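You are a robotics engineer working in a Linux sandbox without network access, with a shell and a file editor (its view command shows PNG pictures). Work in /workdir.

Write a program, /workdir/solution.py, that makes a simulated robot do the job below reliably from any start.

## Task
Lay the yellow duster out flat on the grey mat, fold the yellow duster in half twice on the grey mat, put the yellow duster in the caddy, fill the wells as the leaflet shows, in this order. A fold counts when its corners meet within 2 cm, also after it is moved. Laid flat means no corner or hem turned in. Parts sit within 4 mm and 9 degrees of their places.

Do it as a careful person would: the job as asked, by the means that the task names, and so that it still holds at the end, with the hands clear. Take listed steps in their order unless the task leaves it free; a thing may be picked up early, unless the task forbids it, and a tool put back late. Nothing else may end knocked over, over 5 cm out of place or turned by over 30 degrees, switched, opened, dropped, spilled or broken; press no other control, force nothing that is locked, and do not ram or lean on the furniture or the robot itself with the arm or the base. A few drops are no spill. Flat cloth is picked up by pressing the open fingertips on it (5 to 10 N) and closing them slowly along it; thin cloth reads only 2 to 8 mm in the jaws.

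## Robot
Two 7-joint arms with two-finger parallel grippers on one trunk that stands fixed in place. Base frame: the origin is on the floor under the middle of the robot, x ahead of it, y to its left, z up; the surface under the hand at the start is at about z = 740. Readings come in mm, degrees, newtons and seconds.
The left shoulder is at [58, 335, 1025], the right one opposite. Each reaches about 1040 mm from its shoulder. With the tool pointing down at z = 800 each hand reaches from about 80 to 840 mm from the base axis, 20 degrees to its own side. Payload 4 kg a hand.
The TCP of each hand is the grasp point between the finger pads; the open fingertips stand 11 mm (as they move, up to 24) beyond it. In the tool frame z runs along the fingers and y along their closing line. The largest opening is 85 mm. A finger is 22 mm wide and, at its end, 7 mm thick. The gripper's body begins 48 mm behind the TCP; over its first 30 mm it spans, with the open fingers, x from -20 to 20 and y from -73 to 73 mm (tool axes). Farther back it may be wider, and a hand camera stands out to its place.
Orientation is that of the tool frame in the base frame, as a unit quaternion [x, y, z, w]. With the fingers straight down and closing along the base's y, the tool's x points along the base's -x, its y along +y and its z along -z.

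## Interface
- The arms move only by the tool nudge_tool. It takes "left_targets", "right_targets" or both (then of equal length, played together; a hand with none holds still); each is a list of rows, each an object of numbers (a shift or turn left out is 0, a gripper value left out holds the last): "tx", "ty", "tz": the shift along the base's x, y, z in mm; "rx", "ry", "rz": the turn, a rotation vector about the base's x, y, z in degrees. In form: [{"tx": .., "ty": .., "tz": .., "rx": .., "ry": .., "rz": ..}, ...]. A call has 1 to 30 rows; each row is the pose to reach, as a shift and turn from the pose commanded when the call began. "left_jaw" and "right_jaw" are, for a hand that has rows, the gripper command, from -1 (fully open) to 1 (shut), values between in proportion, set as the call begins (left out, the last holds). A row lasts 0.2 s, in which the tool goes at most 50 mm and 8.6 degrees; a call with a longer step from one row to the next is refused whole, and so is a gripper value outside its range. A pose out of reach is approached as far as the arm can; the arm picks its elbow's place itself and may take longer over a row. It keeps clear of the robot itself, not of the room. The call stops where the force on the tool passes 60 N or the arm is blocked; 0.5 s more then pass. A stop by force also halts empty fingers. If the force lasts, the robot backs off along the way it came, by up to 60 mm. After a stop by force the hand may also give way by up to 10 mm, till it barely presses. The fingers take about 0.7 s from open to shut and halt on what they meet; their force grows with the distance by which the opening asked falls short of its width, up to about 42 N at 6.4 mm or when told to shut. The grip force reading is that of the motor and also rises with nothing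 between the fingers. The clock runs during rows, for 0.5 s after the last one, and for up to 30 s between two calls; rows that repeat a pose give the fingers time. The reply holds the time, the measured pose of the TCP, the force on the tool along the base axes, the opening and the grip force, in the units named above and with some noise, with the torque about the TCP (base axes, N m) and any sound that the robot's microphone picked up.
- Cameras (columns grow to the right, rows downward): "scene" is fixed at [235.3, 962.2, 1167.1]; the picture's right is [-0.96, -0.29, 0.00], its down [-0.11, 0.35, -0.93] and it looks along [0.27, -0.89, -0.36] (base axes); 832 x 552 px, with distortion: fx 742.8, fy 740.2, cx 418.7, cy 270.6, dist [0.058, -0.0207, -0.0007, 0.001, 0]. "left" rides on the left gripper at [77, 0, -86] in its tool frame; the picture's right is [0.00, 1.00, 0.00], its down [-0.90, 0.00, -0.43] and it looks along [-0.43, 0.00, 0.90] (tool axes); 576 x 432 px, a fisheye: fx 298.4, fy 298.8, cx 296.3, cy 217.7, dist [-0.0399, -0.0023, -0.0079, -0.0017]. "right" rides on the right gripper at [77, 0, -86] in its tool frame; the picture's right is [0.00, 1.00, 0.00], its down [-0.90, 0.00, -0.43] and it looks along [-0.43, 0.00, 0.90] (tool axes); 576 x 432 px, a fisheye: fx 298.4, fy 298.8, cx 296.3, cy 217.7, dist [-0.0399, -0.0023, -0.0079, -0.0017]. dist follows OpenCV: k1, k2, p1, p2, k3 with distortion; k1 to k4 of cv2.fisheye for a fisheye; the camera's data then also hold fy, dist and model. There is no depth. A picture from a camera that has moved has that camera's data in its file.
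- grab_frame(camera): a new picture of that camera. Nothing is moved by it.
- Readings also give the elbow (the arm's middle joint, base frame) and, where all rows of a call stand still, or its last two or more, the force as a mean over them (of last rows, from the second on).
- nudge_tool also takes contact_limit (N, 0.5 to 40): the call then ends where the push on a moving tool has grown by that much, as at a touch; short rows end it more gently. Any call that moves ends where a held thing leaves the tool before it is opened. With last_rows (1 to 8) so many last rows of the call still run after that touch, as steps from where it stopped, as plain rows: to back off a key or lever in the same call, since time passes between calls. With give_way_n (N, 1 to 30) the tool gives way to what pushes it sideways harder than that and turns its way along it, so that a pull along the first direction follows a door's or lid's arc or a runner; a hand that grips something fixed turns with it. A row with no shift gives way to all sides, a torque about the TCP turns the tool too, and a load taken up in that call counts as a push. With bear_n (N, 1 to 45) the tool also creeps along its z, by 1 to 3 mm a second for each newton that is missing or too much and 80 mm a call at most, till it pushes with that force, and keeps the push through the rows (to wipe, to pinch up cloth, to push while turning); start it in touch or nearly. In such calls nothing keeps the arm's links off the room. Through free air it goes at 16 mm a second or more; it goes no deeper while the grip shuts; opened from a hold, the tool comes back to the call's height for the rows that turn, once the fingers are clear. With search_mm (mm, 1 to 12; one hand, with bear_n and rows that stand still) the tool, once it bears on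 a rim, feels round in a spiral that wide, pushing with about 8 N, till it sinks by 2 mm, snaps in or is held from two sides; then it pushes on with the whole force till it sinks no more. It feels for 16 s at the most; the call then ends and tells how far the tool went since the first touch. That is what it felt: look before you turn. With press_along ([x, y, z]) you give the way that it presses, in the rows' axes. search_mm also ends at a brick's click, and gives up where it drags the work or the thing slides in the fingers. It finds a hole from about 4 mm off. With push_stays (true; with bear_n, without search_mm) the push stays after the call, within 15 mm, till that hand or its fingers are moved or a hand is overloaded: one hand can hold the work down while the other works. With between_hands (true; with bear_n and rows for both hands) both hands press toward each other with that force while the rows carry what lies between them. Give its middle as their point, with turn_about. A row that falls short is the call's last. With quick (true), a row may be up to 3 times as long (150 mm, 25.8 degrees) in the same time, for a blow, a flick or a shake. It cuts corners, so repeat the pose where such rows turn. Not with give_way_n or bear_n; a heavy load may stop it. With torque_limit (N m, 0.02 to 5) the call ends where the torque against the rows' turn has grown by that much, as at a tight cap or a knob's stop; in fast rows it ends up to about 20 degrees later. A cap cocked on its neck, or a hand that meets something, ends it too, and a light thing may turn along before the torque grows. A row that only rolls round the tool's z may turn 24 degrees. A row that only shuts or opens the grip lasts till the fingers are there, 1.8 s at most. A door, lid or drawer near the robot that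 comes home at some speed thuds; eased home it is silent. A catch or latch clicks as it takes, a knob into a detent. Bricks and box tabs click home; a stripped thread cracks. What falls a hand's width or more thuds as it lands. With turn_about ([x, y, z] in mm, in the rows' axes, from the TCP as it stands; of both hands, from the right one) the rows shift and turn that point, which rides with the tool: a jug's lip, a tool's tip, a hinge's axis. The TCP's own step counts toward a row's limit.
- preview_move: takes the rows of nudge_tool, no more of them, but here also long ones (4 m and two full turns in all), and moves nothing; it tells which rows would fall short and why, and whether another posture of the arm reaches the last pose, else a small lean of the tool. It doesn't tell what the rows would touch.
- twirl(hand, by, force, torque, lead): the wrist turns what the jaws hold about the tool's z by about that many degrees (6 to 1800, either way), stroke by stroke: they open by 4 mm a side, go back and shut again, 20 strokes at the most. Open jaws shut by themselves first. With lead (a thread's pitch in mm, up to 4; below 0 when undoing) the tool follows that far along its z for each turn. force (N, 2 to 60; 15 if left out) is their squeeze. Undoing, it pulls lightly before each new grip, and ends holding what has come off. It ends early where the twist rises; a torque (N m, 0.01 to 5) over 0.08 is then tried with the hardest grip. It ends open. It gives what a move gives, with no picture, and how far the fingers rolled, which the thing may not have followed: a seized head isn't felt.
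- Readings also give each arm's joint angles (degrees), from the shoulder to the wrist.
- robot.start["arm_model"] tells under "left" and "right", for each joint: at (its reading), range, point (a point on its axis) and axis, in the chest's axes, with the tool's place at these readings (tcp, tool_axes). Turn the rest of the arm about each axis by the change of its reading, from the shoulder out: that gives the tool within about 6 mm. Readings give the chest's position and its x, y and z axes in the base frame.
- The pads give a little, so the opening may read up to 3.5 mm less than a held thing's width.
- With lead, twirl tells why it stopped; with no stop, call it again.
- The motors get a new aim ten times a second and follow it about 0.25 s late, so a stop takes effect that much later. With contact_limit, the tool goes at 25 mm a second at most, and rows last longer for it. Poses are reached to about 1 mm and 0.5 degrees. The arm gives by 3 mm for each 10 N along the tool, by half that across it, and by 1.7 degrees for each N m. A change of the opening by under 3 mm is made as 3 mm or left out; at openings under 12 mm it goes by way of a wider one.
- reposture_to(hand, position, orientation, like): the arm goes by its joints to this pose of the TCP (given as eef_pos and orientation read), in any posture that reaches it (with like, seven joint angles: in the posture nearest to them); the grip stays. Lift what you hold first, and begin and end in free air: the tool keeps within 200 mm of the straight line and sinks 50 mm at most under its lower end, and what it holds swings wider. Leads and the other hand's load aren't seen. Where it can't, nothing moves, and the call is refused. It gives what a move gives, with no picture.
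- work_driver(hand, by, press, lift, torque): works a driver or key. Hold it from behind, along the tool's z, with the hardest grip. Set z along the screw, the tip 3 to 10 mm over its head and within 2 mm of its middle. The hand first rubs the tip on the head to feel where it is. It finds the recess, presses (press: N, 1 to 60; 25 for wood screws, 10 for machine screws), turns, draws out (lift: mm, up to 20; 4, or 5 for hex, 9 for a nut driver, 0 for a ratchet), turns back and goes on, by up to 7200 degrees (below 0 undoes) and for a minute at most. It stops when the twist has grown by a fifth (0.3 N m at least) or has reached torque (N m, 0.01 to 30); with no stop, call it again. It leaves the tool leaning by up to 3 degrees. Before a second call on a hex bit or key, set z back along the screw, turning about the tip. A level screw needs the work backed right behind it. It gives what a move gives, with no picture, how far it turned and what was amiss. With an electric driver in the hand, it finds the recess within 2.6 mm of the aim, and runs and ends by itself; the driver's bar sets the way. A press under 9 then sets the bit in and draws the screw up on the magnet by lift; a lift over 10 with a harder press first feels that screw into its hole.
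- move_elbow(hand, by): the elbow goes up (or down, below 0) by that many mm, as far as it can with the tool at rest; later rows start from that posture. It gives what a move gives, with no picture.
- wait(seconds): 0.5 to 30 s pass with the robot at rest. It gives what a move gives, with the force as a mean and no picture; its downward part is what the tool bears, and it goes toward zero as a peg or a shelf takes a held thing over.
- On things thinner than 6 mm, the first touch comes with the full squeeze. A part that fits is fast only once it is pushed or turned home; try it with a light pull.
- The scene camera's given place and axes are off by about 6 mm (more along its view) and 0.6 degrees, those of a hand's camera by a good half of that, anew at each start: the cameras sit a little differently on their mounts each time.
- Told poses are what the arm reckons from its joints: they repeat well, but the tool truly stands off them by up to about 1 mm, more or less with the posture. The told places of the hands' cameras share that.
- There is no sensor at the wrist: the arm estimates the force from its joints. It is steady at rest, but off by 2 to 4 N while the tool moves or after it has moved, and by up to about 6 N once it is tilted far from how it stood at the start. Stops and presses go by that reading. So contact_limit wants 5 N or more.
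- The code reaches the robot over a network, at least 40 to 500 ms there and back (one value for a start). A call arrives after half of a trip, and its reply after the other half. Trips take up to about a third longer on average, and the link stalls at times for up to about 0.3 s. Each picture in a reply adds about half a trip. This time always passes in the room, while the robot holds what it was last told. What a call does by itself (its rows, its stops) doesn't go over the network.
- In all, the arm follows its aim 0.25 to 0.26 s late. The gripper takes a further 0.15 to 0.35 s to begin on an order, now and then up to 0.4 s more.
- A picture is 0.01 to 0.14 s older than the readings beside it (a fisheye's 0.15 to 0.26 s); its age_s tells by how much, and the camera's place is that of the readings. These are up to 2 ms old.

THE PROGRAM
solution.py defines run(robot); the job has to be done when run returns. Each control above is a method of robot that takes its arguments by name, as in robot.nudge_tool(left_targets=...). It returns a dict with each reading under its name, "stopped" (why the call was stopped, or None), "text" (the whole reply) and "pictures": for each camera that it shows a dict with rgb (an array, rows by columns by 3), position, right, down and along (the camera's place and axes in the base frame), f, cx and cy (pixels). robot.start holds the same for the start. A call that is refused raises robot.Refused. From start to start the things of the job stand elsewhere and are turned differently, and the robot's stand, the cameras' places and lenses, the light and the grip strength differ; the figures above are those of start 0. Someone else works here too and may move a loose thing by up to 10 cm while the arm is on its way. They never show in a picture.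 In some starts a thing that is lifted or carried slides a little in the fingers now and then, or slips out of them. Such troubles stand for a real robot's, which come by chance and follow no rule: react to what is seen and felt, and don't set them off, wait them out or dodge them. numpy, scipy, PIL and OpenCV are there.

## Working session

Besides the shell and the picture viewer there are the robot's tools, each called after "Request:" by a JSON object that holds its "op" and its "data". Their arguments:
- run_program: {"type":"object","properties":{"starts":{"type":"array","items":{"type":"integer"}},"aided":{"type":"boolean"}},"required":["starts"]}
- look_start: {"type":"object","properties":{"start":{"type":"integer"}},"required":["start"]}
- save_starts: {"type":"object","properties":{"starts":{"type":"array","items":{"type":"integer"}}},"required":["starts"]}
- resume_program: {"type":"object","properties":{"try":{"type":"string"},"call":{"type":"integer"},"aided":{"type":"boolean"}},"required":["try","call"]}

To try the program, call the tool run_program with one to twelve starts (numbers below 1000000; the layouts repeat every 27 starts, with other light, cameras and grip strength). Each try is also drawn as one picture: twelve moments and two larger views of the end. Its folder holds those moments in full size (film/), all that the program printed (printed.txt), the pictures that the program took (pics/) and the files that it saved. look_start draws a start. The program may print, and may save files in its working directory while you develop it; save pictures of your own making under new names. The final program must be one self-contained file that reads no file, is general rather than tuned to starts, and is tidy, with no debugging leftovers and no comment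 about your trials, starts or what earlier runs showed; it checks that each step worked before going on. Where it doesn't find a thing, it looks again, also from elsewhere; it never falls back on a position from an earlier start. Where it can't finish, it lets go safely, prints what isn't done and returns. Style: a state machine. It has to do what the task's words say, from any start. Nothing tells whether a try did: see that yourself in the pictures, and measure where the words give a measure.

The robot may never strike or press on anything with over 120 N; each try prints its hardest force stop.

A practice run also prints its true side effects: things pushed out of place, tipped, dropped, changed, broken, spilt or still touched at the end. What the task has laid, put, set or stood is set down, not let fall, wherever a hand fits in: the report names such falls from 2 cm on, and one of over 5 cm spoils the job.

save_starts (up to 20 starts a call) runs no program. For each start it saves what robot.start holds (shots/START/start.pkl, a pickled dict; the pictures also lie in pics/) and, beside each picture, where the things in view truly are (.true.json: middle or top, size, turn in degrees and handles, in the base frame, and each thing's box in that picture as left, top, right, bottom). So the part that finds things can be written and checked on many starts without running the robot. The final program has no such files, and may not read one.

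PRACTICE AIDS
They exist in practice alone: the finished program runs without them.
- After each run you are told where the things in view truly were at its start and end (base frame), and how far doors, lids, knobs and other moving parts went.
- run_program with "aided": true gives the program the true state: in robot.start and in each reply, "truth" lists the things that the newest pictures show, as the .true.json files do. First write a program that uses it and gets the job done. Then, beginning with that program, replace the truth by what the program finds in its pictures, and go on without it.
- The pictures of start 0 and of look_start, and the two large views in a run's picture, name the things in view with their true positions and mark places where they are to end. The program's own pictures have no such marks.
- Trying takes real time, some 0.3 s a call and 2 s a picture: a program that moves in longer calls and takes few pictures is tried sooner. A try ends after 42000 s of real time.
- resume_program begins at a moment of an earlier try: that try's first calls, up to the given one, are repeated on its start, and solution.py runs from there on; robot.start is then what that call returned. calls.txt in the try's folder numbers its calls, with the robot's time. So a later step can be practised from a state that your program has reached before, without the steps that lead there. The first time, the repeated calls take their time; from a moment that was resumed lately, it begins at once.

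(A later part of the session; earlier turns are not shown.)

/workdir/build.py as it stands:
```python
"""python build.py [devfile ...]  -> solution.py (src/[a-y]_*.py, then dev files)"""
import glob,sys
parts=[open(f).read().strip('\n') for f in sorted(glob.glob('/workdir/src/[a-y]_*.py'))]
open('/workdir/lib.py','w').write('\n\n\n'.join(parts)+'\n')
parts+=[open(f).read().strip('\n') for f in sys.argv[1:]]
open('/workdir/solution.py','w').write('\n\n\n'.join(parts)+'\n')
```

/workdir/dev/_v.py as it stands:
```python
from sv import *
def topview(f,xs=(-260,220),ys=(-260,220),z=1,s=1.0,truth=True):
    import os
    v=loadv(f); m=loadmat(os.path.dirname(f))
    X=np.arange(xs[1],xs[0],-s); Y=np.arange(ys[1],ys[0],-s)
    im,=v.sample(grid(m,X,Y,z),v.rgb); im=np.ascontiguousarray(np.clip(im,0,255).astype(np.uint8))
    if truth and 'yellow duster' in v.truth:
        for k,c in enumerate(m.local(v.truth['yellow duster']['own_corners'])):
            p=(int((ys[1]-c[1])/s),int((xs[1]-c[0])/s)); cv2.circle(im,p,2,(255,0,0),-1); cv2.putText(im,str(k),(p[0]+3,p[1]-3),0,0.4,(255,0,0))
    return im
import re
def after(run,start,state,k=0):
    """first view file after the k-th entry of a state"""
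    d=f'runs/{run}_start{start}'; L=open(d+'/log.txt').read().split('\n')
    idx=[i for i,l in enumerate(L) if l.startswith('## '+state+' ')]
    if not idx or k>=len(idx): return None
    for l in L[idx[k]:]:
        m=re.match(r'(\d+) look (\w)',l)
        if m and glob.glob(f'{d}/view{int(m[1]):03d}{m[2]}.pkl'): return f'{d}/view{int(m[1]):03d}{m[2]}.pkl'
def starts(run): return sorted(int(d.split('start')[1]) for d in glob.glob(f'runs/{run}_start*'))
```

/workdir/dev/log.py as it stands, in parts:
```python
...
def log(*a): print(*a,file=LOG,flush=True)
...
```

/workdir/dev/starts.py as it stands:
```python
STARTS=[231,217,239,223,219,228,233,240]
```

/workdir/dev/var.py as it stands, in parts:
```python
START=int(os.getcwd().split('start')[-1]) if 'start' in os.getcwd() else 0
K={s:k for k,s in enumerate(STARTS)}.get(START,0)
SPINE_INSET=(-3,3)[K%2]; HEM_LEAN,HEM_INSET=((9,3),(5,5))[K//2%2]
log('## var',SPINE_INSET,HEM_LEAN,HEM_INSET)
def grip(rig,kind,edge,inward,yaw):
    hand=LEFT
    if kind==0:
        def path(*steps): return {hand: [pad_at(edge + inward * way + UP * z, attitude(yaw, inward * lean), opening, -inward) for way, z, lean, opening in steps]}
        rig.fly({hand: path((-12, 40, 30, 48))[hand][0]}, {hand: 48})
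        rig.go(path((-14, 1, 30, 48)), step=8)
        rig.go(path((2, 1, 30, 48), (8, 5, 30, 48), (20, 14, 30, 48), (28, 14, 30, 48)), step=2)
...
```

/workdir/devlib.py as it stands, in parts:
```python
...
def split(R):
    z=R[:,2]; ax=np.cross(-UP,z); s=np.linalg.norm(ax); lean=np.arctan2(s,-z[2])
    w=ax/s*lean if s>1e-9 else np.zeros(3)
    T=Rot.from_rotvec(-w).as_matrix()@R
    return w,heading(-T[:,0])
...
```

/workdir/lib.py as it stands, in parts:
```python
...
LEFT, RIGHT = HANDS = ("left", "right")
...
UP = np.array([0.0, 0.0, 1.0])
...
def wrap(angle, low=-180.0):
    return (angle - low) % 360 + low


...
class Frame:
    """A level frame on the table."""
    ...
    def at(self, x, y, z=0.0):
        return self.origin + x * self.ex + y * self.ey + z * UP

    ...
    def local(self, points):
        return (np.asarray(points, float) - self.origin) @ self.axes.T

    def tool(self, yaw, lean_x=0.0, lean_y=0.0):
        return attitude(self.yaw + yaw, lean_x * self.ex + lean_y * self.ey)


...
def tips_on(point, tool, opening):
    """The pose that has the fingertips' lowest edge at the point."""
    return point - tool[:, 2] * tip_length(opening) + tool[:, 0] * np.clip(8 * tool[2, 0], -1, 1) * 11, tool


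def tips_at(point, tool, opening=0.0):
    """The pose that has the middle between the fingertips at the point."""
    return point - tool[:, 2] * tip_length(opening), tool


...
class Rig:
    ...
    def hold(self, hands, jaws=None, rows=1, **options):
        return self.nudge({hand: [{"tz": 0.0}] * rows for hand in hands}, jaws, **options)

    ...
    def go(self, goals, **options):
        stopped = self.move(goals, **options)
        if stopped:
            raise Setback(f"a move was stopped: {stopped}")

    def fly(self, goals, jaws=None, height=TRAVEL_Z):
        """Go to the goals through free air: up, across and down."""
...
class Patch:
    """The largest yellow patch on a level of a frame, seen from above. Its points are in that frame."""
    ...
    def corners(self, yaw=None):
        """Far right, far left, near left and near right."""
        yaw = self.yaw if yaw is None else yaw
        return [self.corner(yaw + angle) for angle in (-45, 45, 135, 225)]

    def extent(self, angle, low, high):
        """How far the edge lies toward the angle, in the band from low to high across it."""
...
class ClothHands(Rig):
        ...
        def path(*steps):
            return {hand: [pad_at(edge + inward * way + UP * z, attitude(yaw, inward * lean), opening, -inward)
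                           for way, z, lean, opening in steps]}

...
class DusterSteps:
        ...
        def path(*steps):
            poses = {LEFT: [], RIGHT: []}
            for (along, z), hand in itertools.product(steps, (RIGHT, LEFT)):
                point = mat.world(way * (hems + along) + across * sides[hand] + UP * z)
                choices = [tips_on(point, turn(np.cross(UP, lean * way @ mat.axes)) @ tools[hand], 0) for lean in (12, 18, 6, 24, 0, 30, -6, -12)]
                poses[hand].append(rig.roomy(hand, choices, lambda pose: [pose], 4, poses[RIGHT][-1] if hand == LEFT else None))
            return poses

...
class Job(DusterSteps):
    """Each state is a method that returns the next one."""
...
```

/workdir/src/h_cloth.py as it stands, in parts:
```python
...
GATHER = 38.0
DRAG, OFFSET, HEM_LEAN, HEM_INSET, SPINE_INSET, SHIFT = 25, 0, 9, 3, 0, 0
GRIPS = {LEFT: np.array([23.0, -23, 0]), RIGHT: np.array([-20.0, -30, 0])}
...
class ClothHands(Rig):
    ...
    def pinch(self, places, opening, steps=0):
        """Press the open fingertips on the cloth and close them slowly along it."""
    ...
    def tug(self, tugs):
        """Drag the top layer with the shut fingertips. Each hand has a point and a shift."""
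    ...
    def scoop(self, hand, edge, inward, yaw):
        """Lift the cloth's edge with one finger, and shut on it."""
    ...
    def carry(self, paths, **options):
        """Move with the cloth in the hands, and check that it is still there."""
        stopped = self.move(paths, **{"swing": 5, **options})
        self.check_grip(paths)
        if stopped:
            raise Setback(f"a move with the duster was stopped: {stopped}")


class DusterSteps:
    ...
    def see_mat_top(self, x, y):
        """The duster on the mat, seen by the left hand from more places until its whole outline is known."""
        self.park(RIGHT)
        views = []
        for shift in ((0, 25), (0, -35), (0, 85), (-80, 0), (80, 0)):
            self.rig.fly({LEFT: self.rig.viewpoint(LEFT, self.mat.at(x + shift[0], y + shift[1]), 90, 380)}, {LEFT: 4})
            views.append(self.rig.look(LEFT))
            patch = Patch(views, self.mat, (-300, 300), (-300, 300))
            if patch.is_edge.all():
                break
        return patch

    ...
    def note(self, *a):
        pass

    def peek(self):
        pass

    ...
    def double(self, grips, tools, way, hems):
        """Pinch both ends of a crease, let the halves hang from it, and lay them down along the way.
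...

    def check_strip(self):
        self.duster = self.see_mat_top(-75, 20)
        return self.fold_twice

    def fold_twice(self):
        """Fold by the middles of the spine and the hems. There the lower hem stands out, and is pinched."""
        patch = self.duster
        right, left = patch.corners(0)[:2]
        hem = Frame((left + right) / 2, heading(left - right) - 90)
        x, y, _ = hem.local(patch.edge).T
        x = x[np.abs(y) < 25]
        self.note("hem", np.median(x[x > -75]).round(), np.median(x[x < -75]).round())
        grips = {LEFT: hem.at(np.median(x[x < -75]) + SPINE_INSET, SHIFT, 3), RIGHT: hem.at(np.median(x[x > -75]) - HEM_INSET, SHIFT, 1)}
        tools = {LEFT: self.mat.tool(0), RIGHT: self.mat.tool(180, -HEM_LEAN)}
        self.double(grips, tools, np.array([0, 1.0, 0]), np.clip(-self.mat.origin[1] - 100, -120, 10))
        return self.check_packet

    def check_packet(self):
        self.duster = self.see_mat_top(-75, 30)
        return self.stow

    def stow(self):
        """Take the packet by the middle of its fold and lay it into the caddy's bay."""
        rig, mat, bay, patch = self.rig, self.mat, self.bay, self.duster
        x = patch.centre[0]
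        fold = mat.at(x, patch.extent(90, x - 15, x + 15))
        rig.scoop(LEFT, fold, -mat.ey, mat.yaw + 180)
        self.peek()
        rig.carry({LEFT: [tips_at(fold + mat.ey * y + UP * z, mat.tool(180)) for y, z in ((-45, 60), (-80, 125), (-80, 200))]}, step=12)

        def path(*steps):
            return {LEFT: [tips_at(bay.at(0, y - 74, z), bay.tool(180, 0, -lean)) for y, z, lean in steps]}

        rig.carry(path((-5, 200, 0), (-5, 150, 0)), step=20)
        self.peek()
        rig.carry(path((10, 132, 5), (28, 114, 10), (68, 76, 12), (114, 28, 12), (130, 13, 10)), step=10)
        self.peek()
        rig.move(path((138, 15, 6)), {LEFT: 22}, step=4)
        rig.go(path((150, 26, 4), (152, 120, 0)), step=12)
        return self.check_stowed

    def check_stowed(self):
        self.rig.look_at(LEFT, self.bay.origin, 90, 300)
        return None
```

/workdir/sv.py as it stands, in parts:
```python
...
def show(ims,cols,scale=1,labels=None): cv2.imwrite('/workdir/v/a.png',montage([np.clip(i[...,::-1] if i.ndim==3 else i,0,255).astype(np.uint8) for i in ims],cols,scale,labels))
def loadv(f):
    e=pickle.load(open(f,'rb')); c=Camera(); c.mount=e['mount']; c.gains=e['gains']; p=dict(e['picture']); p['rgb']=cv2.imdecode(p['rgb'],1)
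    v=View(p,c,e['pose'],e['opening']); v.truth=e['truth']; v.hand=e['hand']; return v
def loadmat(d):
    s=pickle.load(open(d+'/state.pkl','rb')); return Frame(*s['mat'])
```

Request:
{"op": "run_program", "data": {"starts": [231,217,239,223,219,228,233,240], "aided": true}}

```text
start 231: the program ran to its end; ended at 380 s after 183 calls; force stops 0; side effects: none; picture: runs/081_start231/film.png
truly, at the start (base frame, mm): yellow duster middle [539.0, -368.0, 741.0], its own corners [[748.0, -438.0, 741.0], [611.0, -168.0, 745.0], [339.0, -302.0, 741.0], [476.0, -543.0, 709.0]], 100% lying open; grey mat top [432.0, -71.0, 744.0], turned -90.0 degrees; caddy top [392.0, 263.0, 746.0], turned -91.0 degrees; caddy middle [441.0, 262.0, 755.0], turned -91.0 degrees; silver paint bottle middle [409.0, 580.0, 755.0], turned -2.0 degrees; gold paint bottle middle [552.0, 576.0, 755.0], turned -5.0 degrees; black paint bottle middle [471.0, 589.0, 755.0], turned 178.0 degrees; white glue bottle middle [524.0, 471.0, 792.0], turned -59.0 degrees; red paint dauber middle [610.0, 406.0, 751.0], turned 89.0 degrees; blue paint dauber middle [447.0, 476.0, 776.0], turned -124.0 degrees; green paint dauber middle [341.0, 441.0, 776.0], turned 83.0 degrees; orange paint dauber middle [302.0, 582.0, 751.0], turned -178.0 degrees; grey mat middle [432.0, -71.0, 742.0], turned -90.0 degrees; bottle board middle [430.0, 470.0, 743.0], turned -90.0 degrees; caddy leaflet middle [761.0, 240.0, 873.0], turned -87.0 degrees
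truly, at the end (base frame, mm): yellow duster middle [298.0, -80.0, 757.0], its own corners [[357.0, -155.0, 758.0], [358.0, -119.0, 745.0], [261.0, -177.0, 747.0], [329.0, -131.0, 771.0]], 29% lying open; grey mat top [432.0, -71.0, 744.0], turned -90.0 degrees; caddy top [392.0, 263.0, 746.0], turned -91.0 degrees; caddy middle [441.0, 262.0, 755.0], turned -91.0 degrees; silver paint bottle middle [409.0, 580.0, 755.0], turned -2.0 degrees; gold paint bottle middle [552.0, 576.0, 755.0], turned -5.0 degrees; black paint bottle middle [471.0, 589.0, 755.0], turned 178.0 degrees; white glue bottle middle [524.0, 471.0, 792.0], turned -59.0 degrees; red paint dauber middle [610.0, 406.0, 751.0], turned 89.0 degrees; blue paint dauber middle [447.0, 476.0, 776.0], turned -124.0 degrees; green paint dauber middle [341.0, 441.0, 776.0], turned 83.0 degrees; orange paint dauber middle [302.0, 582.0, 751.0], turned -178.0 degrees; grey mat middle [432.0, -71.0, 742.0], turned -90.0 degrees

start 217: the program ran to its end; ended at 344 s after 178 calls; force stops 0; side effects: none; picture: runs/081_start217/film.png
truly, at the start (base frame, mm): yellow duster middle [610.0, -315.0, 741.0], its own corners [[811.0, -407.0, 741.0], [704.0, -124.0, 742.0], [419.0, -227.0, 741.0], [527.0, -496.0, 724.0]], 100% lying open; grey mat top [445.0, -8.0, 744.0], turned -94.0 degrees; caddy top [381.0, 320.0, 746.0], turned -90.0 degrees; caddy middle [430.0, 320.0, 755.0], turned -90.0 degrees; silver paint bottle middle [367.0, 637.0, 755.0], turned 178.0 degrees; gold paint bottle middle [548.0, 549.0, 783.0], turned -95.0 degrees; black paint bottle middle [460.0, 585.0, 783.0], turned 9.0 degrees; white glue bottle middle [543.0, 485.0, 792.0], turned -95.0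 degrees; red paint dauber middle [366.0, 445.0, 766.0], turned -9.0 degrees; blue paint dauber middle [396.0, 503.0, 776.0], turned 39.0 degrees; green paint dauber middle [268.0, 599.0, 751.0], turned 86.0 degrees; orange paint dauber middle [386.0, 561.0, 776.0], turned -119.0 degrees; grey mat middle [445.0, -8.0, 742.0], turned -94.0 degrees; bottle board middle [441.0, 526.0, 743.0], turned -95.0 degrees; caddy leaflet middle [762.0, 304.0, 873.0], turned -89.0 degrees
truly, at the end (base frame, mm): yellow duster middle [330.0, -6.0, 757.0], its own corners [[349.0, -66.0, 745.0], [290.0, -54.0, 745.0], [317.0, -99.0, 745.0], [432.0, -42.0, 745.0]], 29% lying open; grey mat top [445.0, -8.0, 744.0], turned -94.0 degrees; caddy top [381.0, 320.0, 746.0], turned -90.0 degrees; caddy middle [430.0, 320.0, 755.0], turned -90.0 degrees; silver paint bottle middle [367.0, 637.0, 755.0], turned 178.0 degrees; gold paint bottle middle [548.0, 549.0, 783.0], turned -95.0 degrees; black paint bottle middle [460.0, 585.0, 783.0], turned 9.0 degrees; white glue bottle middle [543.0, 485.0, 792.0], turned -95.0 degrees; red paint dauber middle [366.0, 445.0, 766.0], turned -9.0 degrees; blue paint dauber middle [396.0, 503.0, 776.0], turned 39.0 degrees; green paint dauber middle [268.0, 599.0, 751.0], turned 86.0 degrees; orange paint dauber middle [386.0, 561.0, 776.0], turned -119.0 degrees; grey mat middle [445.0, -8.0, 742.0], turned -94.0 degrees

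start 239: the program ran to its end; ended at 281 s after 119 calls; force stops 0; side effects: sk cloth is still touched; picture: runs/081_start239/film.png
truly, at the start (base frame, mm): yellow duster middle [632.0, -336.0, 740.0], its own corners [[802.0, -477.0, 741.0], [772.0, -176.0, 742.0], [470.0, -201.0, 741.0], [502.0, -496.0, 728.0]], 100% lying open; grey mat top [445.0, 0.0, 744.0], turned -89.0 degrees; caddy top [368.0, 320.0, 746.0], turned -94.0 degrees; caddy middle [416.0, 316.0, 755.0], turned -94.0 degrees; silver paint bottle middle [545.0, 493.0, 783.0], turned 55.0 degrees; gold paint bottle middle [581.0, 569.0, 783.0], turned 25.0 degrees; black paint bottle middle [492.0, 583.0, 783.0], turned 63.0 degrees; white glue bottle middle [336.0, 591.0, 792.0], turned -34.0 degrees; red paint dauber middle [499.0, 515.0, 776.0], turned -180.0 degrees; blue paint dauber middle [430.0, 621.0, 751.0], turned 176.0 degrees; green paint dauber middle [398.0, 551.0, 776.0], turned 179.0 degrees; orange paint dauber middle [272.0, 530.0, 770.0], turned -174.0 degrees; grey mat middle [445.0, 0.0, 742.0], turned -89.0 degrees; bottle board middle [439.0, 525.0, 743.0], turned -95.0 degrees; caddy leaflet middle [766.0, 309.0, 873.0], turned -94.0 degrees
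truly, at the end (base frame, mm): yellow duster middle [350.0, -45.0, 755.0], its own corners [[441.0, -109.0, 748.0], [449.0, -103.0, 745.0], [366.0, -66.0, 745.0], [289.0, -142.0, 745.0]], 28% lying open; grey mat top [445.0, 0.0, 744.0], turned -89.0 degrees; caddy top [368.0, 320.0, 746.0], turned -94.0 degrees; caddy middle [416.0, 316.0, 755.0], turned -94.0 degrees; silver paint bottle middle [545.0, 493.0, 783.0], turned 55.0 degrees; gold paint bottle middle [581.0, 569.0, 783.0], turned 25.0 degrees; black paint bottle middle [492.0, 583.0, 783.0], turned 63.0 degrees; white glue bottle middle [336.0, 591.0, 792.0], turned -34.0 degrees; red paint dauber middle [499.0, 515.0, 776.0], turned -180.0 degrees; blue paint dauber middle [430.0, 621.0, 751.0], turned 176.0 degrees; green paint dauber middle [398.0, 551.0, 776.0], turned 179.0 degrees; orange paint dauber middle [272.0, 530.0, 770.0], turned -174.0 degrees; grey mat middle [445.0, 0.0, 742.0], turned -89.0 degrees
stow: the left hand does not hold the duster

start 223: the program ran to its end; ended at 396 s after 193 calls; force stops 0; side effects: none; picture: runs/081_start223/film.png
truly, at the start (base frame, mm): yellow duster middle [687.0, -351.0, 741.0], its own corners [[878.0, -463.0, 741.0], [801.0, -171.0, 742.0], [506.0, -242.0, 741.0], [583.0, -535.0, 740.0]], 100% lying open; grey mat top [482.0, -50.0, 744.0], turned -92.0 degrees; caddy top [436.0, 276.0, 746.0], turned -91.0 degrees; caddy middle [485.0, 275.0, 755.0], turned -91.0 degrees; silver paint bottle middle [515.0, 438.0, 783.0], turned -90.0 degrees; gold paint bottle middle [584.0, 473.0, 783.0], turned -134.0 degrees; black paint bottle middle [481.0, 582.0, 755.0], turned -178.0 degrees; white glue bottle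 middle [464.0, 429.0, 792.0], turned 159.0 degrees; red paint dauber middle [337.0, 417.0, 776.0], turned -123.0 degrees; blue paint dauber middle [340.0, 508.0, 776.0], turned 118.0 degrees; green paint dauber middle [662.0, 419.0, 751.0], turned 90.0 degrees; orange paint dauber middle [402.0, 527.0, 776.0], turned 140.0 degrees; bottle board middle [480.0, 470.0, 743.0], turned -90.0 degrees; grey mat middle [482.0, -50.0, 742.0], turned -92.0 degrees; caddy leaflet middle [795.0, 301.0, 873.0], turned -88.0 degrees
truly, at the end (base frame, mm): yellow duster middle [377.0, -66.0, 757.0], its own corners [[454.0, -98.0, 746.0], [461.0, -119.0, 745.0], [393.0, -64.0, 745.0], [378.0, -131.0, 745.0]], 27% lying open; grey mat top [483.0, -50.0, 744.0], turned -92.0 degrees; caddy top [436.0, 276.0, 746.0], turned -91.0 degrees; caddy middle [485.0, 275.0, 755.0], turned -91.0 degrees; silver paint bottle middle [515.0, 438.0, 783.0], turned -90.0 degrees; gold paint bottle middle [584.0, 473.0, 783.0], turned -134.0 degrees; black paint bottle middle [481.0, 582.0, 755.0], turned -178.0 degrees; white glue bottle middle [464.0, 429.0, 792.0], turned 159.0 degrees; red paint dauber middle [337.0, 417.0, 776.0], turned -123.0 degrees; blue paint dauber middle [340.0, 508.0, 776.0], turned 118.0 degrees; green paint dauber middle [662.0, 419.0, 751.0], turned 90.0 degrees; orange paint dauber middle [402.0, 527.0, 776.0], turned 140.0 degrees; grey mat middle [483.0, -50.0, 742.0], turned -92.0 degrees

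start 219: the program ran to its end; ended at 330 s after 145 calls; force stops 0; side effects: sk cloth is still touched; picture: runs/081_start219/film.png
truly, at the start (base frame, mm): yellow duster middle [668.0, -354.0, 741.0], its own corners [[882.0, -410.0, 741.0], [727.0, -150.0, 742.0], [465.0, -300.0, 741.0], [616.0, -549.0, 727.0]], 100% lying open; grey mat top [488.0, -52.0, 744.0], turned -92.0 degrees; caddy top [438.0, 261.0, 746.0], turned -87.0 degrees; caddy middle [487.0, 264.0, 755.0], turned -87.0 degrees; silver paint bottle middle [381.0, 506.0, 783.0], turned -108.0 degrees; gold paint bottle middle [593.0, 572.0, 755.0], turned 179.0 degrees; black paint bottle middle [662.0, 438.0, 755.0], turned 93.0 degrees; white glue bottle middle [572.0, 455.0, 792.0], turned -84.0 degrees; red paint dauber middle [290.0, 506.0, 751.0], turned -89.0 degrees; blue paint dauber middle [506.0, 497.0, 776.0], turned -174.0 degrees; green paint dauber middle [305.0, 419.0, 751.0], turned 90.0 degrees; orange paint dauber middle [528.0, 586.0, 751.0], turned 178.0 degrees; bottle board middle [480.0, 470.0, 743.0], turned -90.0 degrees; grey mat middle [488.0, -52.0, 742.0], turned -92.0 degrees; caddy leaflet middle [822.0, 271.0, 873.0], turned -100.0 degrees
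truly, at the end (base frame, mm): yellow duster middle [389.0, -75.0, 761.0], its own corners [[484.0, -124.0, 745.0], [402.0, -56.0, 745.0], [441.0, -77.0, 744.0], [385.0, -150.0, 745.0]], 24% lying open; grey mat top [488.0, -52.0, 744.0], turned -92.0 degrees; caddy top [438.0, 261.0, 746.0], turned -87.0 degrees; caddy middle [487.0, 264.0, 755.0], turned -87.0 degrees; silver paint bottle middle [381.0, 506.0, 783.0], turned -108.0 degrees; gold paint bottle middle [593.0, 572.0, 755.0], turned 179.0 degrees; black paint bottle middle [662.0, 438.0, 755.0], turned 93.0 degrees; white glue bottle middle [572.0, 455.0, 792.0], turned -84.0 degrees; red paint dauber middle [290.0, 506.0, 751.0], turned -89.0 degrees; blue paint dauber middle [506.0, 497.0, 776.0], turned -174.0 degrees; green paint dauber middle [305.0, 419.0, 751.0], turned 90.0 degrees; orange paint dauber middle [528.0, 586.0, 751.0], turned 178.0 degrees; grey mat middle [488.0, -52.0, 742.0], turned -92.0 degrees
stow: the left hand does not hold the duster

start 228: the program ran to its end; ended at 354 s after 180 calls; force stops 0; side effects: none; picture: runs/081_start228/film.png
truly, at the start (base frame, mm): yellow duster middle [648.0, -307.0, 741.0], its own corners [[828.0, -436.0, 741.0], [778.0, -138.0, 742.0], [478.0, -182.0, 745.0], [528.0, -480.0, 741.0]], 100% lying open; grey mat top [490.0, -22.0, 744.0], turned -88.0 degrees; caddy top [446.0, 322.0, 746.0], turned -93.0 degrees; caddy middle [495.0, 320.0, 755.0], turned -93.0 degrees; silver paint bottle middle [365.0, 499.0, 783.0], turned -55.0 degrees; gold paint bottle middle [452.0, 580.0, 783.0], turned -13.0 degrees; black paint bottle middle [551.0, 500.0, 783.0], turned -14.0 degrees; white glue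 bottle middle [679.0, 522.0, 772.0], turned 68.0 degrees; red paint dauber middle [583.0, 584.0, 776.0], turned -178.0 degrees; blue paint dauber middle [338.0, 558.0, 776.0], turned 150.0 degrees; green paint dauber middle [390.0, 636.0, 751.0], turned -176.0 degrees; orange paint dauber middle [429.0, 528.0, 776.0], turned -91.0 degrees; grey mat middle [490.0, -22.0, 742.0], turned -88.0 degrees; bottle board middle [468.0, 528.0, 743.0], turned -87.0 degrees
truly, at the end (base frame, mm): yellow duster middle [383.0, -33.0, 757.0], its own corners [[385.0, -87.0, 755.0], [409.0, -97.0, 748.0], [404.0, -104.0, 746.0], [391.0, -123.0, 745.0]], 25% lying open; grey mat top [490.0, -22.0, 744.0], turned -88.0 degrees; caddy top [446.0, 322.0, 746.0], turned -93.0 degrees; caddy middle [495.0, 320.0, 755.0], turned -93.0 degrees; silver paint bottle middle [365.0, 499.0, 783.0], turned -55.0 degrees; gold paint bottle middle [452.0, 580.0, 783.0], turned -13.0 degrees; black paint bottle middle [551.0, 500.0, 783.0], turned -14.0 degrees; white glue bottle middle [679.0, 522.0, 772.0], turned 68.0 degrees; red paint dauber middle [583.0, 584.0, 776.0], turned -178.0 degrees; blue paint dauber middle [338.0, 558.0, 776.0], turned 150.0 degrees; green paint dauber middle [390.0, 636.0, 751.0], turned -176.0 degrees; orange paint dauber middle [429.0, 528.0, 776.0], turned -91.0 degrees; grey mat middle [490.0, -22.0, 742.0], turned -88.0 degrees

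start 233: the program ran to its end; ended at 246 s after 128 calls; force stops 0; side effects: sk cloth is still touched; picture: runs/081_start233/film.png
truly, at the start (base frame, mm): yellow duster middle [662.0, -500.0, 741.0], its own corners [[869.0, -579.0, 741.0], [741.0, -304.0, 742.0], [464.0, -428.0, 741.0], [603.0, -600.0, 746.0]], 100% lying open; grey mat top [495.0, -171.0, 744.0], turned -88.0 degrees; caddy top [431.0, 170.0, 746.0], turned -90.0 degrees; caddy middle [480.0, 170.0, 755.0], turned -90.0 degrees; silver paint bottle middle [516.0, 360.0, 783.0], turned -82.0 degrees; gold paint bottle middle [577.0, 432.0, 783.0], turned -82.0 degrees; black paint bottle middle [488.0, 414.0, 783.0], turned 65.0 degrees; white glue bottle middle [672.0, 373.0, 757.0], turned -59.0 degrees; red paint dauber middle [415.0, 364.0, 776.0], turned -47.0 degrees; blue paint dauber middle [369.0, 404.0, 776.0], turned -82.0 degrees; green paint dauber middle [338.0, 359.0, 776.0], turned -118.0 degrees; orange paint dauber middle [382.0, 317.0, 776.0], turned -78.0 degrees; grey mat middle [495.0, -171.0, 742.0], turned -88.0 degrees; bottle board middle [477.0, 387.0, 743.0], turned -82.0 degrees
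truly, at the end (base frame, mm): yellow duster middle [404.0, -113.0, 755.0], its own corners [[495.0, -160.0, 748.0], [511.0, -150.0, 745.0], [462.0, -128.0, 745.0], [420.0, -191.0, 745.0]], 27% lying open; grey mat top [495.0, -171.0, 744.0], turned -88.0 degrees; caddy top [431.0, 170.0, 746.0], turned -90.0 degrees; caddy middle [480.0, 170.0, 755.0], turned -90.0 degrees; silver paint bottle middle [516.0, 360.0, 783.0], turned -82.0 degrees; gold paint bottle middle [577.0, 432.0, 783.0], turned -82.0 degrees; black paint bottle middle [488.0, 414.0, 783.0], turned 65.0 degrees; white glue bottle middle [672.0, 373.0, 757.0], turned -59.0 degrees; red paint dauber middle [415.0, 364.0, 776.0], turned -47.0 degrees; blue paint dauber middle [369.0, 404.0, 776.0], turned -82.0 degrees; green paint dauber middle [338.0, 359.0, 776.0], turned -118.0 degrees; orange paint dauber middle [382.0, 317.0, 776.0], turned -78.0 degrees; grey mat middle [495.0, -171.0, 742.0], turned -88.0 degrees; bottle board middle [477.0, 387.0, 743.0], turned -82.0 degrees
stow: the left hand does not hold the duster

start 240: the program ran to its end; ended at 332 s after 170 calls; force stops 0; side effects: sk cloth is still touched; picture: runs/081_start240/film.png
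truly, at the start (base frame, mm): yellow duster middle [580.0, -333.0, 741.0], its own corners [[796.0, -381.0, 741.0], [632.0, -127.0, 746.0], [374.0, -287.0, 741.0], [536.0, -499.0, 769.0]], 100% lying open; grey mat top [502.0, 1.0, 744.0], turned -89.0 degrees; caddy top [447.0, 313.0, 746.0], turned -92.0 degrees; caddy middle [496.0, 312.0, 755.0], turned -92.0 degrees; silver paint bottle middle [402.0, 532.0, 783.0], turned 97.0 degrees; gold paint bottle middle [596.0, 593.0, 783.0], turned -41.0 degrees; black paint bottle middle [432.0, 487.0, 783.0], turned 25.0 degrees; white glue bottle middle [382.0, 658.0, 757.0], turned -165.0 degrees; red paint dauber middle [590.0, 451.0, 770.0], turned 144.0 degrees; blue paint dauber middle [457.0, 626.0, 751.0], turned 12.0 degrees; green paint dauber middle [504.0, 441.0, 751.0], turned -144.0 degrees; orange paint dauber middle [477.0, 514.0, 776.0], turned 53.0 degrees; bottle board middle [510.0, 541.0, 743.0], turned -78.0 degrees; grey mat middle [502.0, 1.0, 742.0], turned -89.0 degrees; caddy leaflet middle [816.0, 351.0, 873.0], turned -88.0 degrees
truly, at the end (base frame, mm): yellow duster middle [417.0, -25.0, 758.0], its own corners [[479.0, -55.0, 745.0], [467.0, -68.0, 745.0], [444.0, -73.0, 745.0], [453.0, -113.0, 764.0]], 24% lying open; grey mat top [502.0, 1.0, 744.0], turned -89.0 degrees; caddy top [447.0, 313.0, 746.0], turned -92.0 degrees; caddy middle [496.0, 312.0, 755.0], turned -92.0 degrees; silver paint bottle middle [402.0, 532.0, 783.0], turned 97.0 degrees; gold paint bottle middle [596.0, 593.0, 783.0], turned -41.0 degrees; black paint bottle middle [432.0, 487.0, 783.0], turned 25.0 degrees; white glue bottle middle [382.0, 658.0, 757.0], turned -165.0 degrees; red paint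 dauber middle [590.0, 451.0, 770.0], turned 144.0 degrees; blue paint dauber middle [457.0, 626.0, 751.0], turned 12.0 degrees; green paint dauber middle [504.0, 441.0, 751.0], turned -144.0 degrees; orange paint dauber middle [477.0, 514.0, 776.0], turned 53.0 degrees; grey mat middle [502.0, 1.0, 742.0], turned -89.0 degrees
stow: the left hand does not hold the duster
```

```bash
cd /workdir; cat > tr.sh <<'E'
#!/bin/bash
# tr.sh RUN FROM TO : corner trace between two log marks
for d in $(ls -d runs/$1_start* | sort -V); do s=${d##*start}; echo "== $s $(grep '## var' $d/log.txt | cut -c7-)"; sed -n "/$2/,/$3/p" $d/log.txt | sed -E 's/ q\[[^]]*\]//g; s/, /,/g' | awk '/look|^##|^#>|^!!/{ if(w!=""&&w!=lw){print "   " w; lw=w}; w=""; print; next} {m=""; for(i=1;i<=NF;i++) if($i~/^w[0-9]\./) m=m " " $i; if(m!="") w=m}' | sed -E 's/^[0-9]+ look left//; s/ open.*//; s/^## [a-z_]+ [0-9]+//' | uniq; done
E
bash tr.sh 081 "## fold_twice" "## check_packet"
```

```text
== 217  3 9 3
 [[6,-167,1],[0,127,3],[0,152,1],[5,-145,1]] top 20
#> hem 6.0 -140.0
    w2.0
 [[9,-146,4],[16,106,1],[-2,146,1],[0,-149,3]] top 31
    w2.0 w2.0
#> pulls [2.6 3.9]
 [[2,-159,17],[7,-135,21],[-77,-58,1],[-92,-169,10]] top 165
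 [[3,-100,5],[7,-96,1],[-76,-59,1],[-149,-136,1]] top 43
 [[1,-99,6],[8,-94,1],[-76,-59,1],[-149,-137,1]] top 44
== 219  -3 9 3
 [[6,-164,1],[5,136,4],[3,145,1],[3,-148,1]] top 15
#> hem 4.0 -145.0
    w7.6 w2.0
 [[6,-143,1],[9,115,1],[-5,146,2],[9,-134,1]] top 34
    w2.0 w2.0
#> pulls [0.9 1.8 4.7]
 [[-5,-101,16],[10,-104,22],[-38,-23,1],[-84,-114,3]] top 163
    w3.6 w2.0
 [[-6,-55,4],[16,-44,2],[-38,-24,1],[-96,-103,1]] top 31
 [[-5,-52,4],[16,-41,1],[-38,-24,1],[-96,-102,1]] top 30
== 223  3 5 5
 [[9,-152,1],[7,148,5],[6,147,1],[3,-148,1]] top 13
#> hem 2.0 -147.0
    w1.6
 [[6,-132,1],[15,125,3],[1,147,4],[-4,-141,1]] top 38
    w1.6 w1.6
#> pulls [0. 2.]
 [[-12,-108,16],[-1,-109,19],[-86,-9,2],[-62,-101,1]] top 165
 [[-20,-58,1],[-1,-49,1],[-85,-9,1],[-83,-87,1]] top 40
 [[-19,-54,1],[0,-47,1],[-85,-9,0],[-84,-85,1]] top 41
== 228  3 9 3
 [[4,-157,1],[6,143,5],[3,150,2],[1,-144,1]] top 14
#> hem 5.0 -143.0
    w2.0
 [[3,-139,2],[22,111,3],[18,129,1],[4,-129,1]] top 31
    w1.7 w2.0
#> pulls [0.8 2.6]
 [[-6,-154,22],[17,-101,28],[24,-103,16],[-1,-151,22]] top 165
 [[-11,-85,2],[11,-43,1],[17,-77,3],[-11,-84,1]] top 43
 [[-14,-82,2],[11,-43,1],[15,-77,4],[-15,-81,1]] top 34
== 231  -3 9 3
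 [[7,-153,2],[7,146,2],[-5,156,1],[1,-145,1]] top 15
#> hem 2.0 -147.0
    w1.7
 [[1,-138,4],[12,125,2],[-8,154,1],[-3,-137,2]] top 38
    w1.7 w2.0
#> pulls [0.1 0.5 2. ]
 [[3,-99,16],[6,-86,18],[-78,13,5],[-79,-98,9]] top 162
 [[-2,-35,7],[10,-32,1],[-78,13,0],[-134,-70,1]] top 44
 [[0,-36,6],[10,-32,1],[-78,13,1],[-134,-70,1]] top 43
== 233  -3 5 5
 [[7,-153,2],[6,148,4],[2,151,1],[-1,-144,1]] top 13
#> hem 3.0 -146.0
    w1.5
 [[3,-136,1],[13,126,1],[-2,151,1],[-13,-143,2]] top 48
    w1.3 w1.5
#> pulls [2.9 4.7]
 [[-4,-44,13],[13,-31,18],[-32,46,1],[-56,-86,3]] top 161
 [[0,3,7],[11,9,1],[-31,44,1],[-77,-19,1]] top 36
 [[2,11,7],[17,20,1],[-31,44,1],[-76,-17,1]] top 35
== 239  -3 5 5
 [[7,-162,1],[6,139,2],[1,147,1],[3,-145,1]] top 15
#> hem 4.0 -144.0
    w1.6
 [[7,-141,1],[13,119,2],[-5,148,1],[7,-135,1]] top 33
    w1.6 w2.1
#> pulls [0.5 1.9 4.8]
 [[-5,-151,16],[7,-142,19],[-80,-64,1],[-92,-155,1]] top 165
 [[-4,-109,4],[3,-104,1],[-80,-65,1],[-155,-139,1]] top 45
 [[-5,-109,3],[3,-103,1],[-80,-65,1],[-158,-140,1]] top 44
== 240  3 5 5
 [[2,-164,1],[8,137,3],[2,145,1],[-10,-155,1]] top 15
#> hem 7.0 -142.0
    w1.5
 [[0,-143,2],[16,113,2],[7,128,1],[-6,-149,1]] top 27
    w1.5 w1.5
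#> pulls [-0.2  0.9  3.5]
 [[-16,-148,14],[5,-143,22],[-62,-68,1],[-48,-152,1]] top 165
    w1.9 w1.5
 [[-5,-108,6],[16,-86,1],[-61,-71,1],[-54,-115,10]] top 44
 [[-6,-105,5],[16,-84,1],[-61,-71,1],[-54,-112,11]] top 43
```

```bash
cd /workdir && python - <<E
exec(open('dev/_v.py').read())
ims=[];lab=[]
for st,xs,ys in (('check_strip',(-190,50),(-180,180)),('check_packet',(-190,50),(-180,180))):
    for s in starts('081'):
        f=after('081',s,st)
        ims.append(topview(f,xs=xs,ys=ys,s=0.9) if f else np.zeros((267,400,3),np.uint8)); lab.append(f'{s} {st}')
show(ims,4,1,lab)
E
```

```text
(no output)
```

View /workdir/v/a.png

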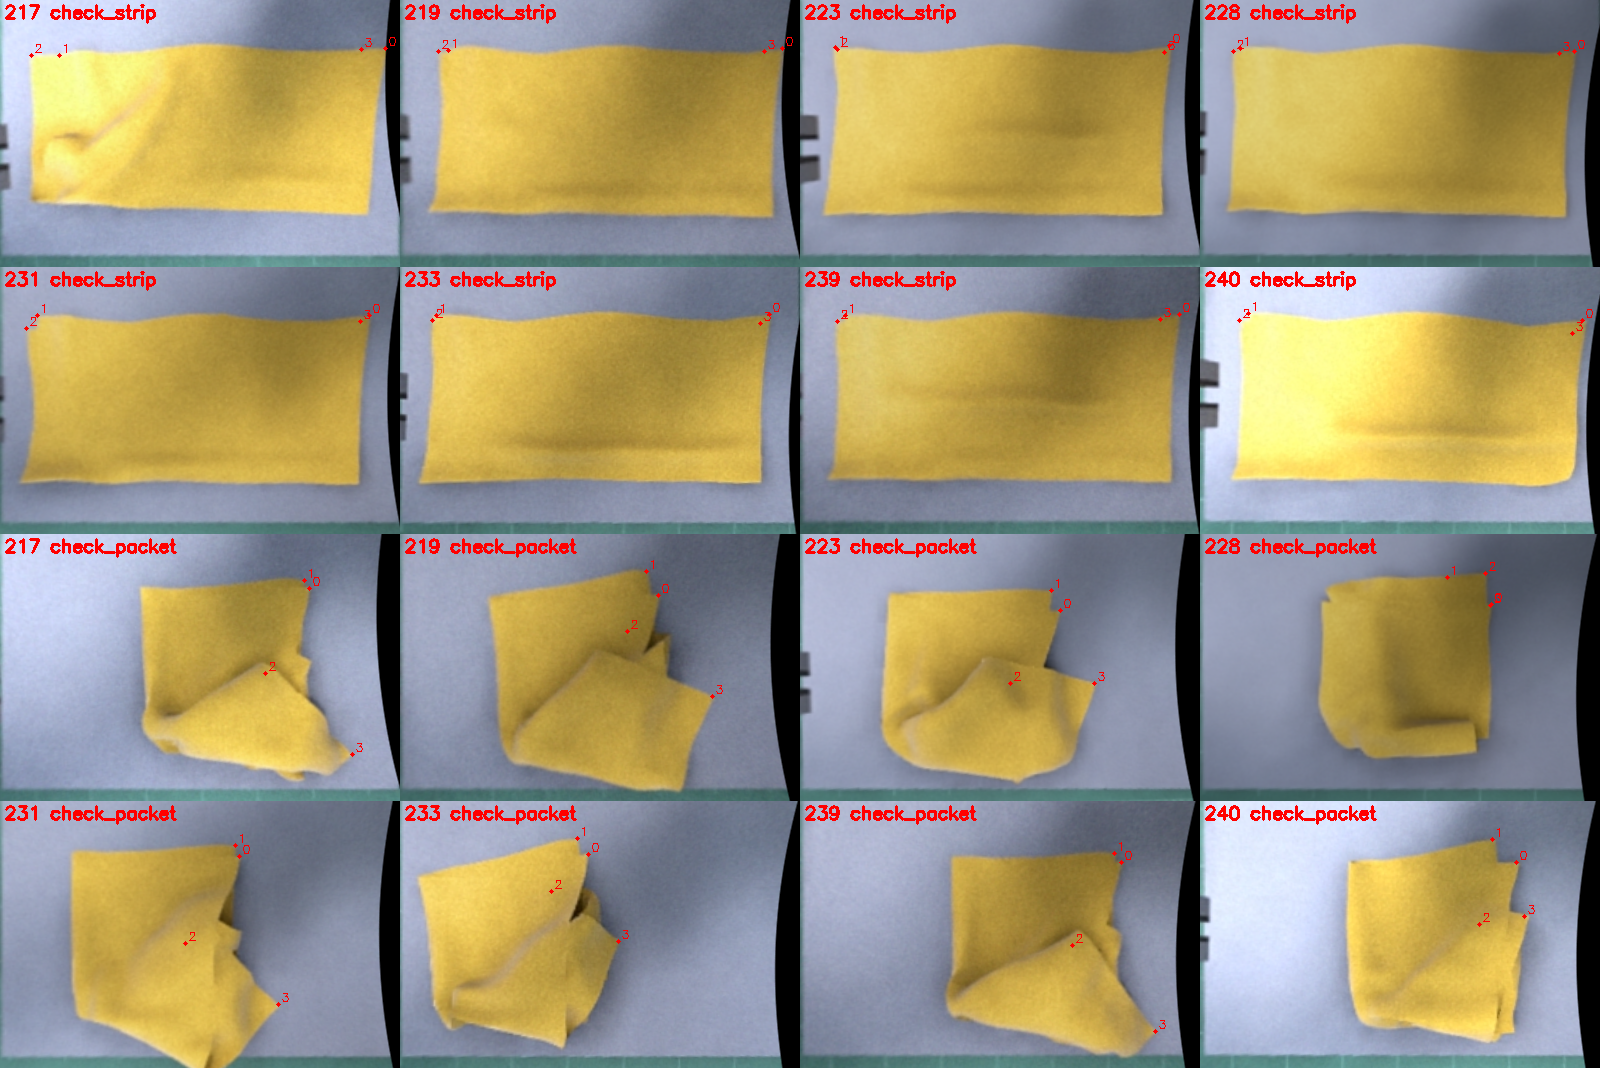

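```bash
cd /workdir && bash tr.sh 081 "## stow" "## end" | awk '/^==/{p=($2==228||$2==240)} p'; python - <<E
exec(open('dev/_v.py').read())
import os
for s in starts('081'):
    f=after('081',s,'check_strip'); v=loadv(f); m=loadmat(os.path.dirname(f)); p=Patch([v],m,(-280,280),(-280,280)); C=p.corners(0)
    print(s,[None if c is None else np.round(c[:2]).astype(int).tolist() for c in C])
E
ls runs/081_start228/pics | tail -30 | tr '\n' ' '
```

```text
== 228  3 9 3
 [[-14,-82,2],[11,-43,1],[15,-77,4],[-15,-81,1]] top 34
#> kind 2 [[-14,-82,2],[11,-43,1],[15,-77,4],[-15,-81,1]] top 34
    w1.7
#> w 1.7
 [[-12,-82,2],[11,-43,1],[15,-76,4],[-15,-81,1]] top 30
 [[-28,-143,21],[-11,-85,8],[3,-59,5],[-18,-73,1]] top 163
 [[-17,-81,4],[-12,-1,1],[1,-61,2],[-22,-72,2]] top 60
    w3.6
 [[-16,-80,4],[-12,1,1],[1,-61,2],[-22,-72,2]] top 60
#> kind 0 [[-16,-80,4],[-12,1,1],[1,-61,2],[-22,-72,2]] top 60
    w2.5
#> w 2.5
 [[-17,-84,1],[-12,3,2],[1,-61,2],[-22,-72,2]] top 46
 [[-37,-108,14],[-59,-68,9],[-46,-45,3],[-58,-58,3]] top 166
 [[-61,-75,1],[-47,-26,0],[-46,-45,3],[-57,-59,2]] top 43
    w4.8
 [[-61,-73,4],[-47,-26,0],[-46,-45,3],[-57,-59,2]] top 43
#> kind 1 [[-61,-73,4],[-47,-26,0],[-46,-45,3],[-57,-59,2]] top 43
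    w2.5
#> w 2.5
 [[-58,-73,8],[-47,-26,1],[-46,-45,3],[-57,-59,1]] top 37
 [[-98,-88,24],[-73,-77,1],[-81,-59,2],[-91,-123,1]] top 166
 [[-97,-65,18],[-81,-72,7],[-80,-64,2],[-88,-108,1]] top 45
    w3.1
 [[-107,-61,11],[-83,-72,4],[-89,-79,2],[-102,-98,1]] top 44
== 240  3 5 5
 [[-6,-105,5],[16,-84,1],[-61,-71,1],[-54,-112,11]] top 43
#> kind 1 [[-6,-105,5],[16,-84,1],[-61,-71,1],[-54,-112,11]] top 43
    w1.9
#> w 1.9
 [[-4,-94,5],[16,-85,1],[-61,-71,1],[-54,-113,10]] top 44
 [[-13,-102,30],[-15,-88,10],[-59,-73,2],[-52,-118,1]] top 171
 [[-22,-66,1],[-35,-73,1],[-59,-73,1],[-54,-118,13]] top 51
    w4.2
 [[-23,-60,1],[-36,-68,1],[-59,-72,1],[-48,-113,20]] top 52
#> kind 2 [[-23,-60,1],[-36,-68,1],[-59,-72,1],[-48,-113,20]] top 52
    w0.0
!! stow the left hand does not hold the duster
 [[-24,-56,1],[-36,-69,1],[-59,-73,1],[-51,-113,20]] top 52
217 [None, [-1, 150], [-130, 151], [-142, -149]]
219 [None, [3, 142], [-138, 152], [-144, -154]]
223 [[7, -152], [6, 148], [-141, 158], [-143, -144]]
228 [[3, -157], [4, 148], [-138, 154], [-145, -147]]
231 [[4, -152], [5, 145], [-142, 160], [-144, -142]]
233 [[6, -152], [6, 148], [-143, 162], [-143, -144]]
239 [[7, -159], [1, 144], [-140, 152], [-143, -152]]
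240 [None, [1, 141], [-140, 150], [-141, -151]]
142_left.json 142_left.png 144_left.json 144_left.png 150_left.json 150_left.png 160_left.json 160_left.png 164_left.json 164_left.png 166_left.json 166_left.png 172_left.json 172_left.png 181_left.json 181_left.png 184_left.json 184_left.png 187_left.json 187_left.png 192_left.json 192_left.png 204_left.json 204_left.png 208_left.json 208_left.png 210_left.json 210_left.png 215_left.json 215_left.png 
```

```bash
cd /workdir && python - <<'E'
s=open('src/h_cloth.py').read()
a=s.index('    def check_strip'); b=s.index('    def check_packet')
s=s[:a]+'''    def check_strip(self):
        """Go on to the second fold if the halves of the strip cover each other."""
        self.duster = patch = self.see_mat_top(-75, 0)
        hem = patch.extent(0, -100, 100)
        left, right = patch.extent(90, hem - 24, hem - 16), -patch.extent(270, hem - 24, hem - 16)
        self.note("strip", round(left - right), round(hem))
        if ALIGN and left - right > 302 and self.stretches < 10:
            self.stretches = 10
            self.rig.tug({LEFT: (self.mat.at(hem - 22, left - 32, 2), self.mat.ey * (left - right - 298) - self.mat.ex * 2)})
            return self.check_strip
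        return self.fold_twice

    def fold_twice(self):
        """Fold by the middles of the spine and the hems. There the lower hem stands out, and is pinched."""
        patch = self.duster
        near, far = -patch.extent(180, -100, 100), patch.extent(0, -100, 100)
        spine_y = (patch.extent(90, near + 8, near + 16) - patch.extent(270, near + 8, near + 16)) / 2
        hem_y = patch.extent(90, far - 24, far - 16) - 146
        grips = {LEFT: np.array([SPINE_INSET - patch.extent(180, spine_y - 20, spine_y + 20), spine_y, 3]),
                 RIGHT: np.array([patch.extent(0, hem_y - 20, hem_y + 20) - HEM_INSET, hem_y, 1])}
        self.note("grips", grips[LEFT].round(), grips[RIGHT].round())
        tools = {LEFT: self.mat.tool(0), RIGHT: self.mat.tool(180, -HEM_LEAN)}
        self.double(grips, tools, np.array([0, 1.0, 0]), np.clip(-self.mat.origin[1] - 100, -120, 10))
        return self.check_packet

'''+s[b:]
a=s.index('        rig.scoop(LEFT, fold'); b=s.index('    def check_stowed')
s=s[:a]+'''        tool = mat.tool(90)
        rig.fly({LEFT: tips_on(fold - mat.ey * FOLD_INSET + UP * 60, tool, 40)}, {LEFT: 40})
        rig.pinch({LEFT: (fold - mat.ey * FOLD_INSET + UP * 5, tool)}, 40, 6)
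        self.peek()
        rig.carry({LEFT: [tips_at(fold + mat.ey * y + UP * z, tool) for y, z in ((-15, 50), (-50, 110), (-80, 200))]}, step=12)

        def path(*steps):
            return {LEFT: [tips_at(bay.at(0, y - 74, z), bay.tool(90, 0, -lean)) for y, z, lean in steps]}

        rig.carry(path((-5, 200, 0), (-5, 160, 0)), step=20)
        self.peek()
        rig.carry(path((10, 142, 5), (28, 124, 10), (68, 86, 12), (120, 32, 12), (145, 8, 10)), step=10)
        self.peek()
        rig.hold([LEFT], {LEFT: 40})
        rig.go(path((150, 26, 4), (152, 120, 0)), step=12)
        return self.check_stowed

'''+s[b:]
s=s.replace('DRAG, OFFSET, HEM_LEAN, HEM_INSET, SPINE_INSET, SHIFT = 25, 0, 9, 3, 0, 0','DRAG, OFFSET, HEM_LEAN, HEM_INSET, SPINE_INSET, ALIGN, FOLD_INSET = 25, 0, 0, -2, 0, 0, 4')
s=s.replace("for shift in ((0, 25), (0, -35), (0, 85), (-80, 0), (80, 0)):","for shift in ((0, 20), (0, -35), (0, 85), (-80, 0), (80, 0)):")
open('src/h_cloth.py','w').write(s)
open('dev/var.py','w').write('''START=int(os.getcwd().split('start')[-1]) if 'start' in os.getcwd() else 0
K={s:k for k,s in enumerate(STARTS)}.get(START,0)
ALIGN=K%2; HEM_LEAN,HEM_INSET=((0,-3),(18,2))[K//2%2]; FOLD_INSET=(2,8)[K//4%2]
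log('## var',ALIGN,HEM_LEAN,HEM_INSET,FOLD_INSET)
_stow=Job.stow
def stow(self):
    t=TRUTH['caddy']; c=Frame([*t['centre'][:2],746],wrap(t['yaw']+45,0)%90-45); self.bay=Frame(c.at(-49,0),c.yaw); log('#> bay',self.mat.local(self.bay.origin).round(),round(c.yaw-self.mat.yaw))
    return _stow(self)
Job.stow=stow
''')
open('dev/starts.py','w').write('STARTS=[258,244,266,250,246,255,260,267]\n')
E
python build.py dev/log.py dev/starts.py dev/var.py && python -c "exec(open('dev/_smoke.py').read())" | grep '!'
```

```text
(no output)
```

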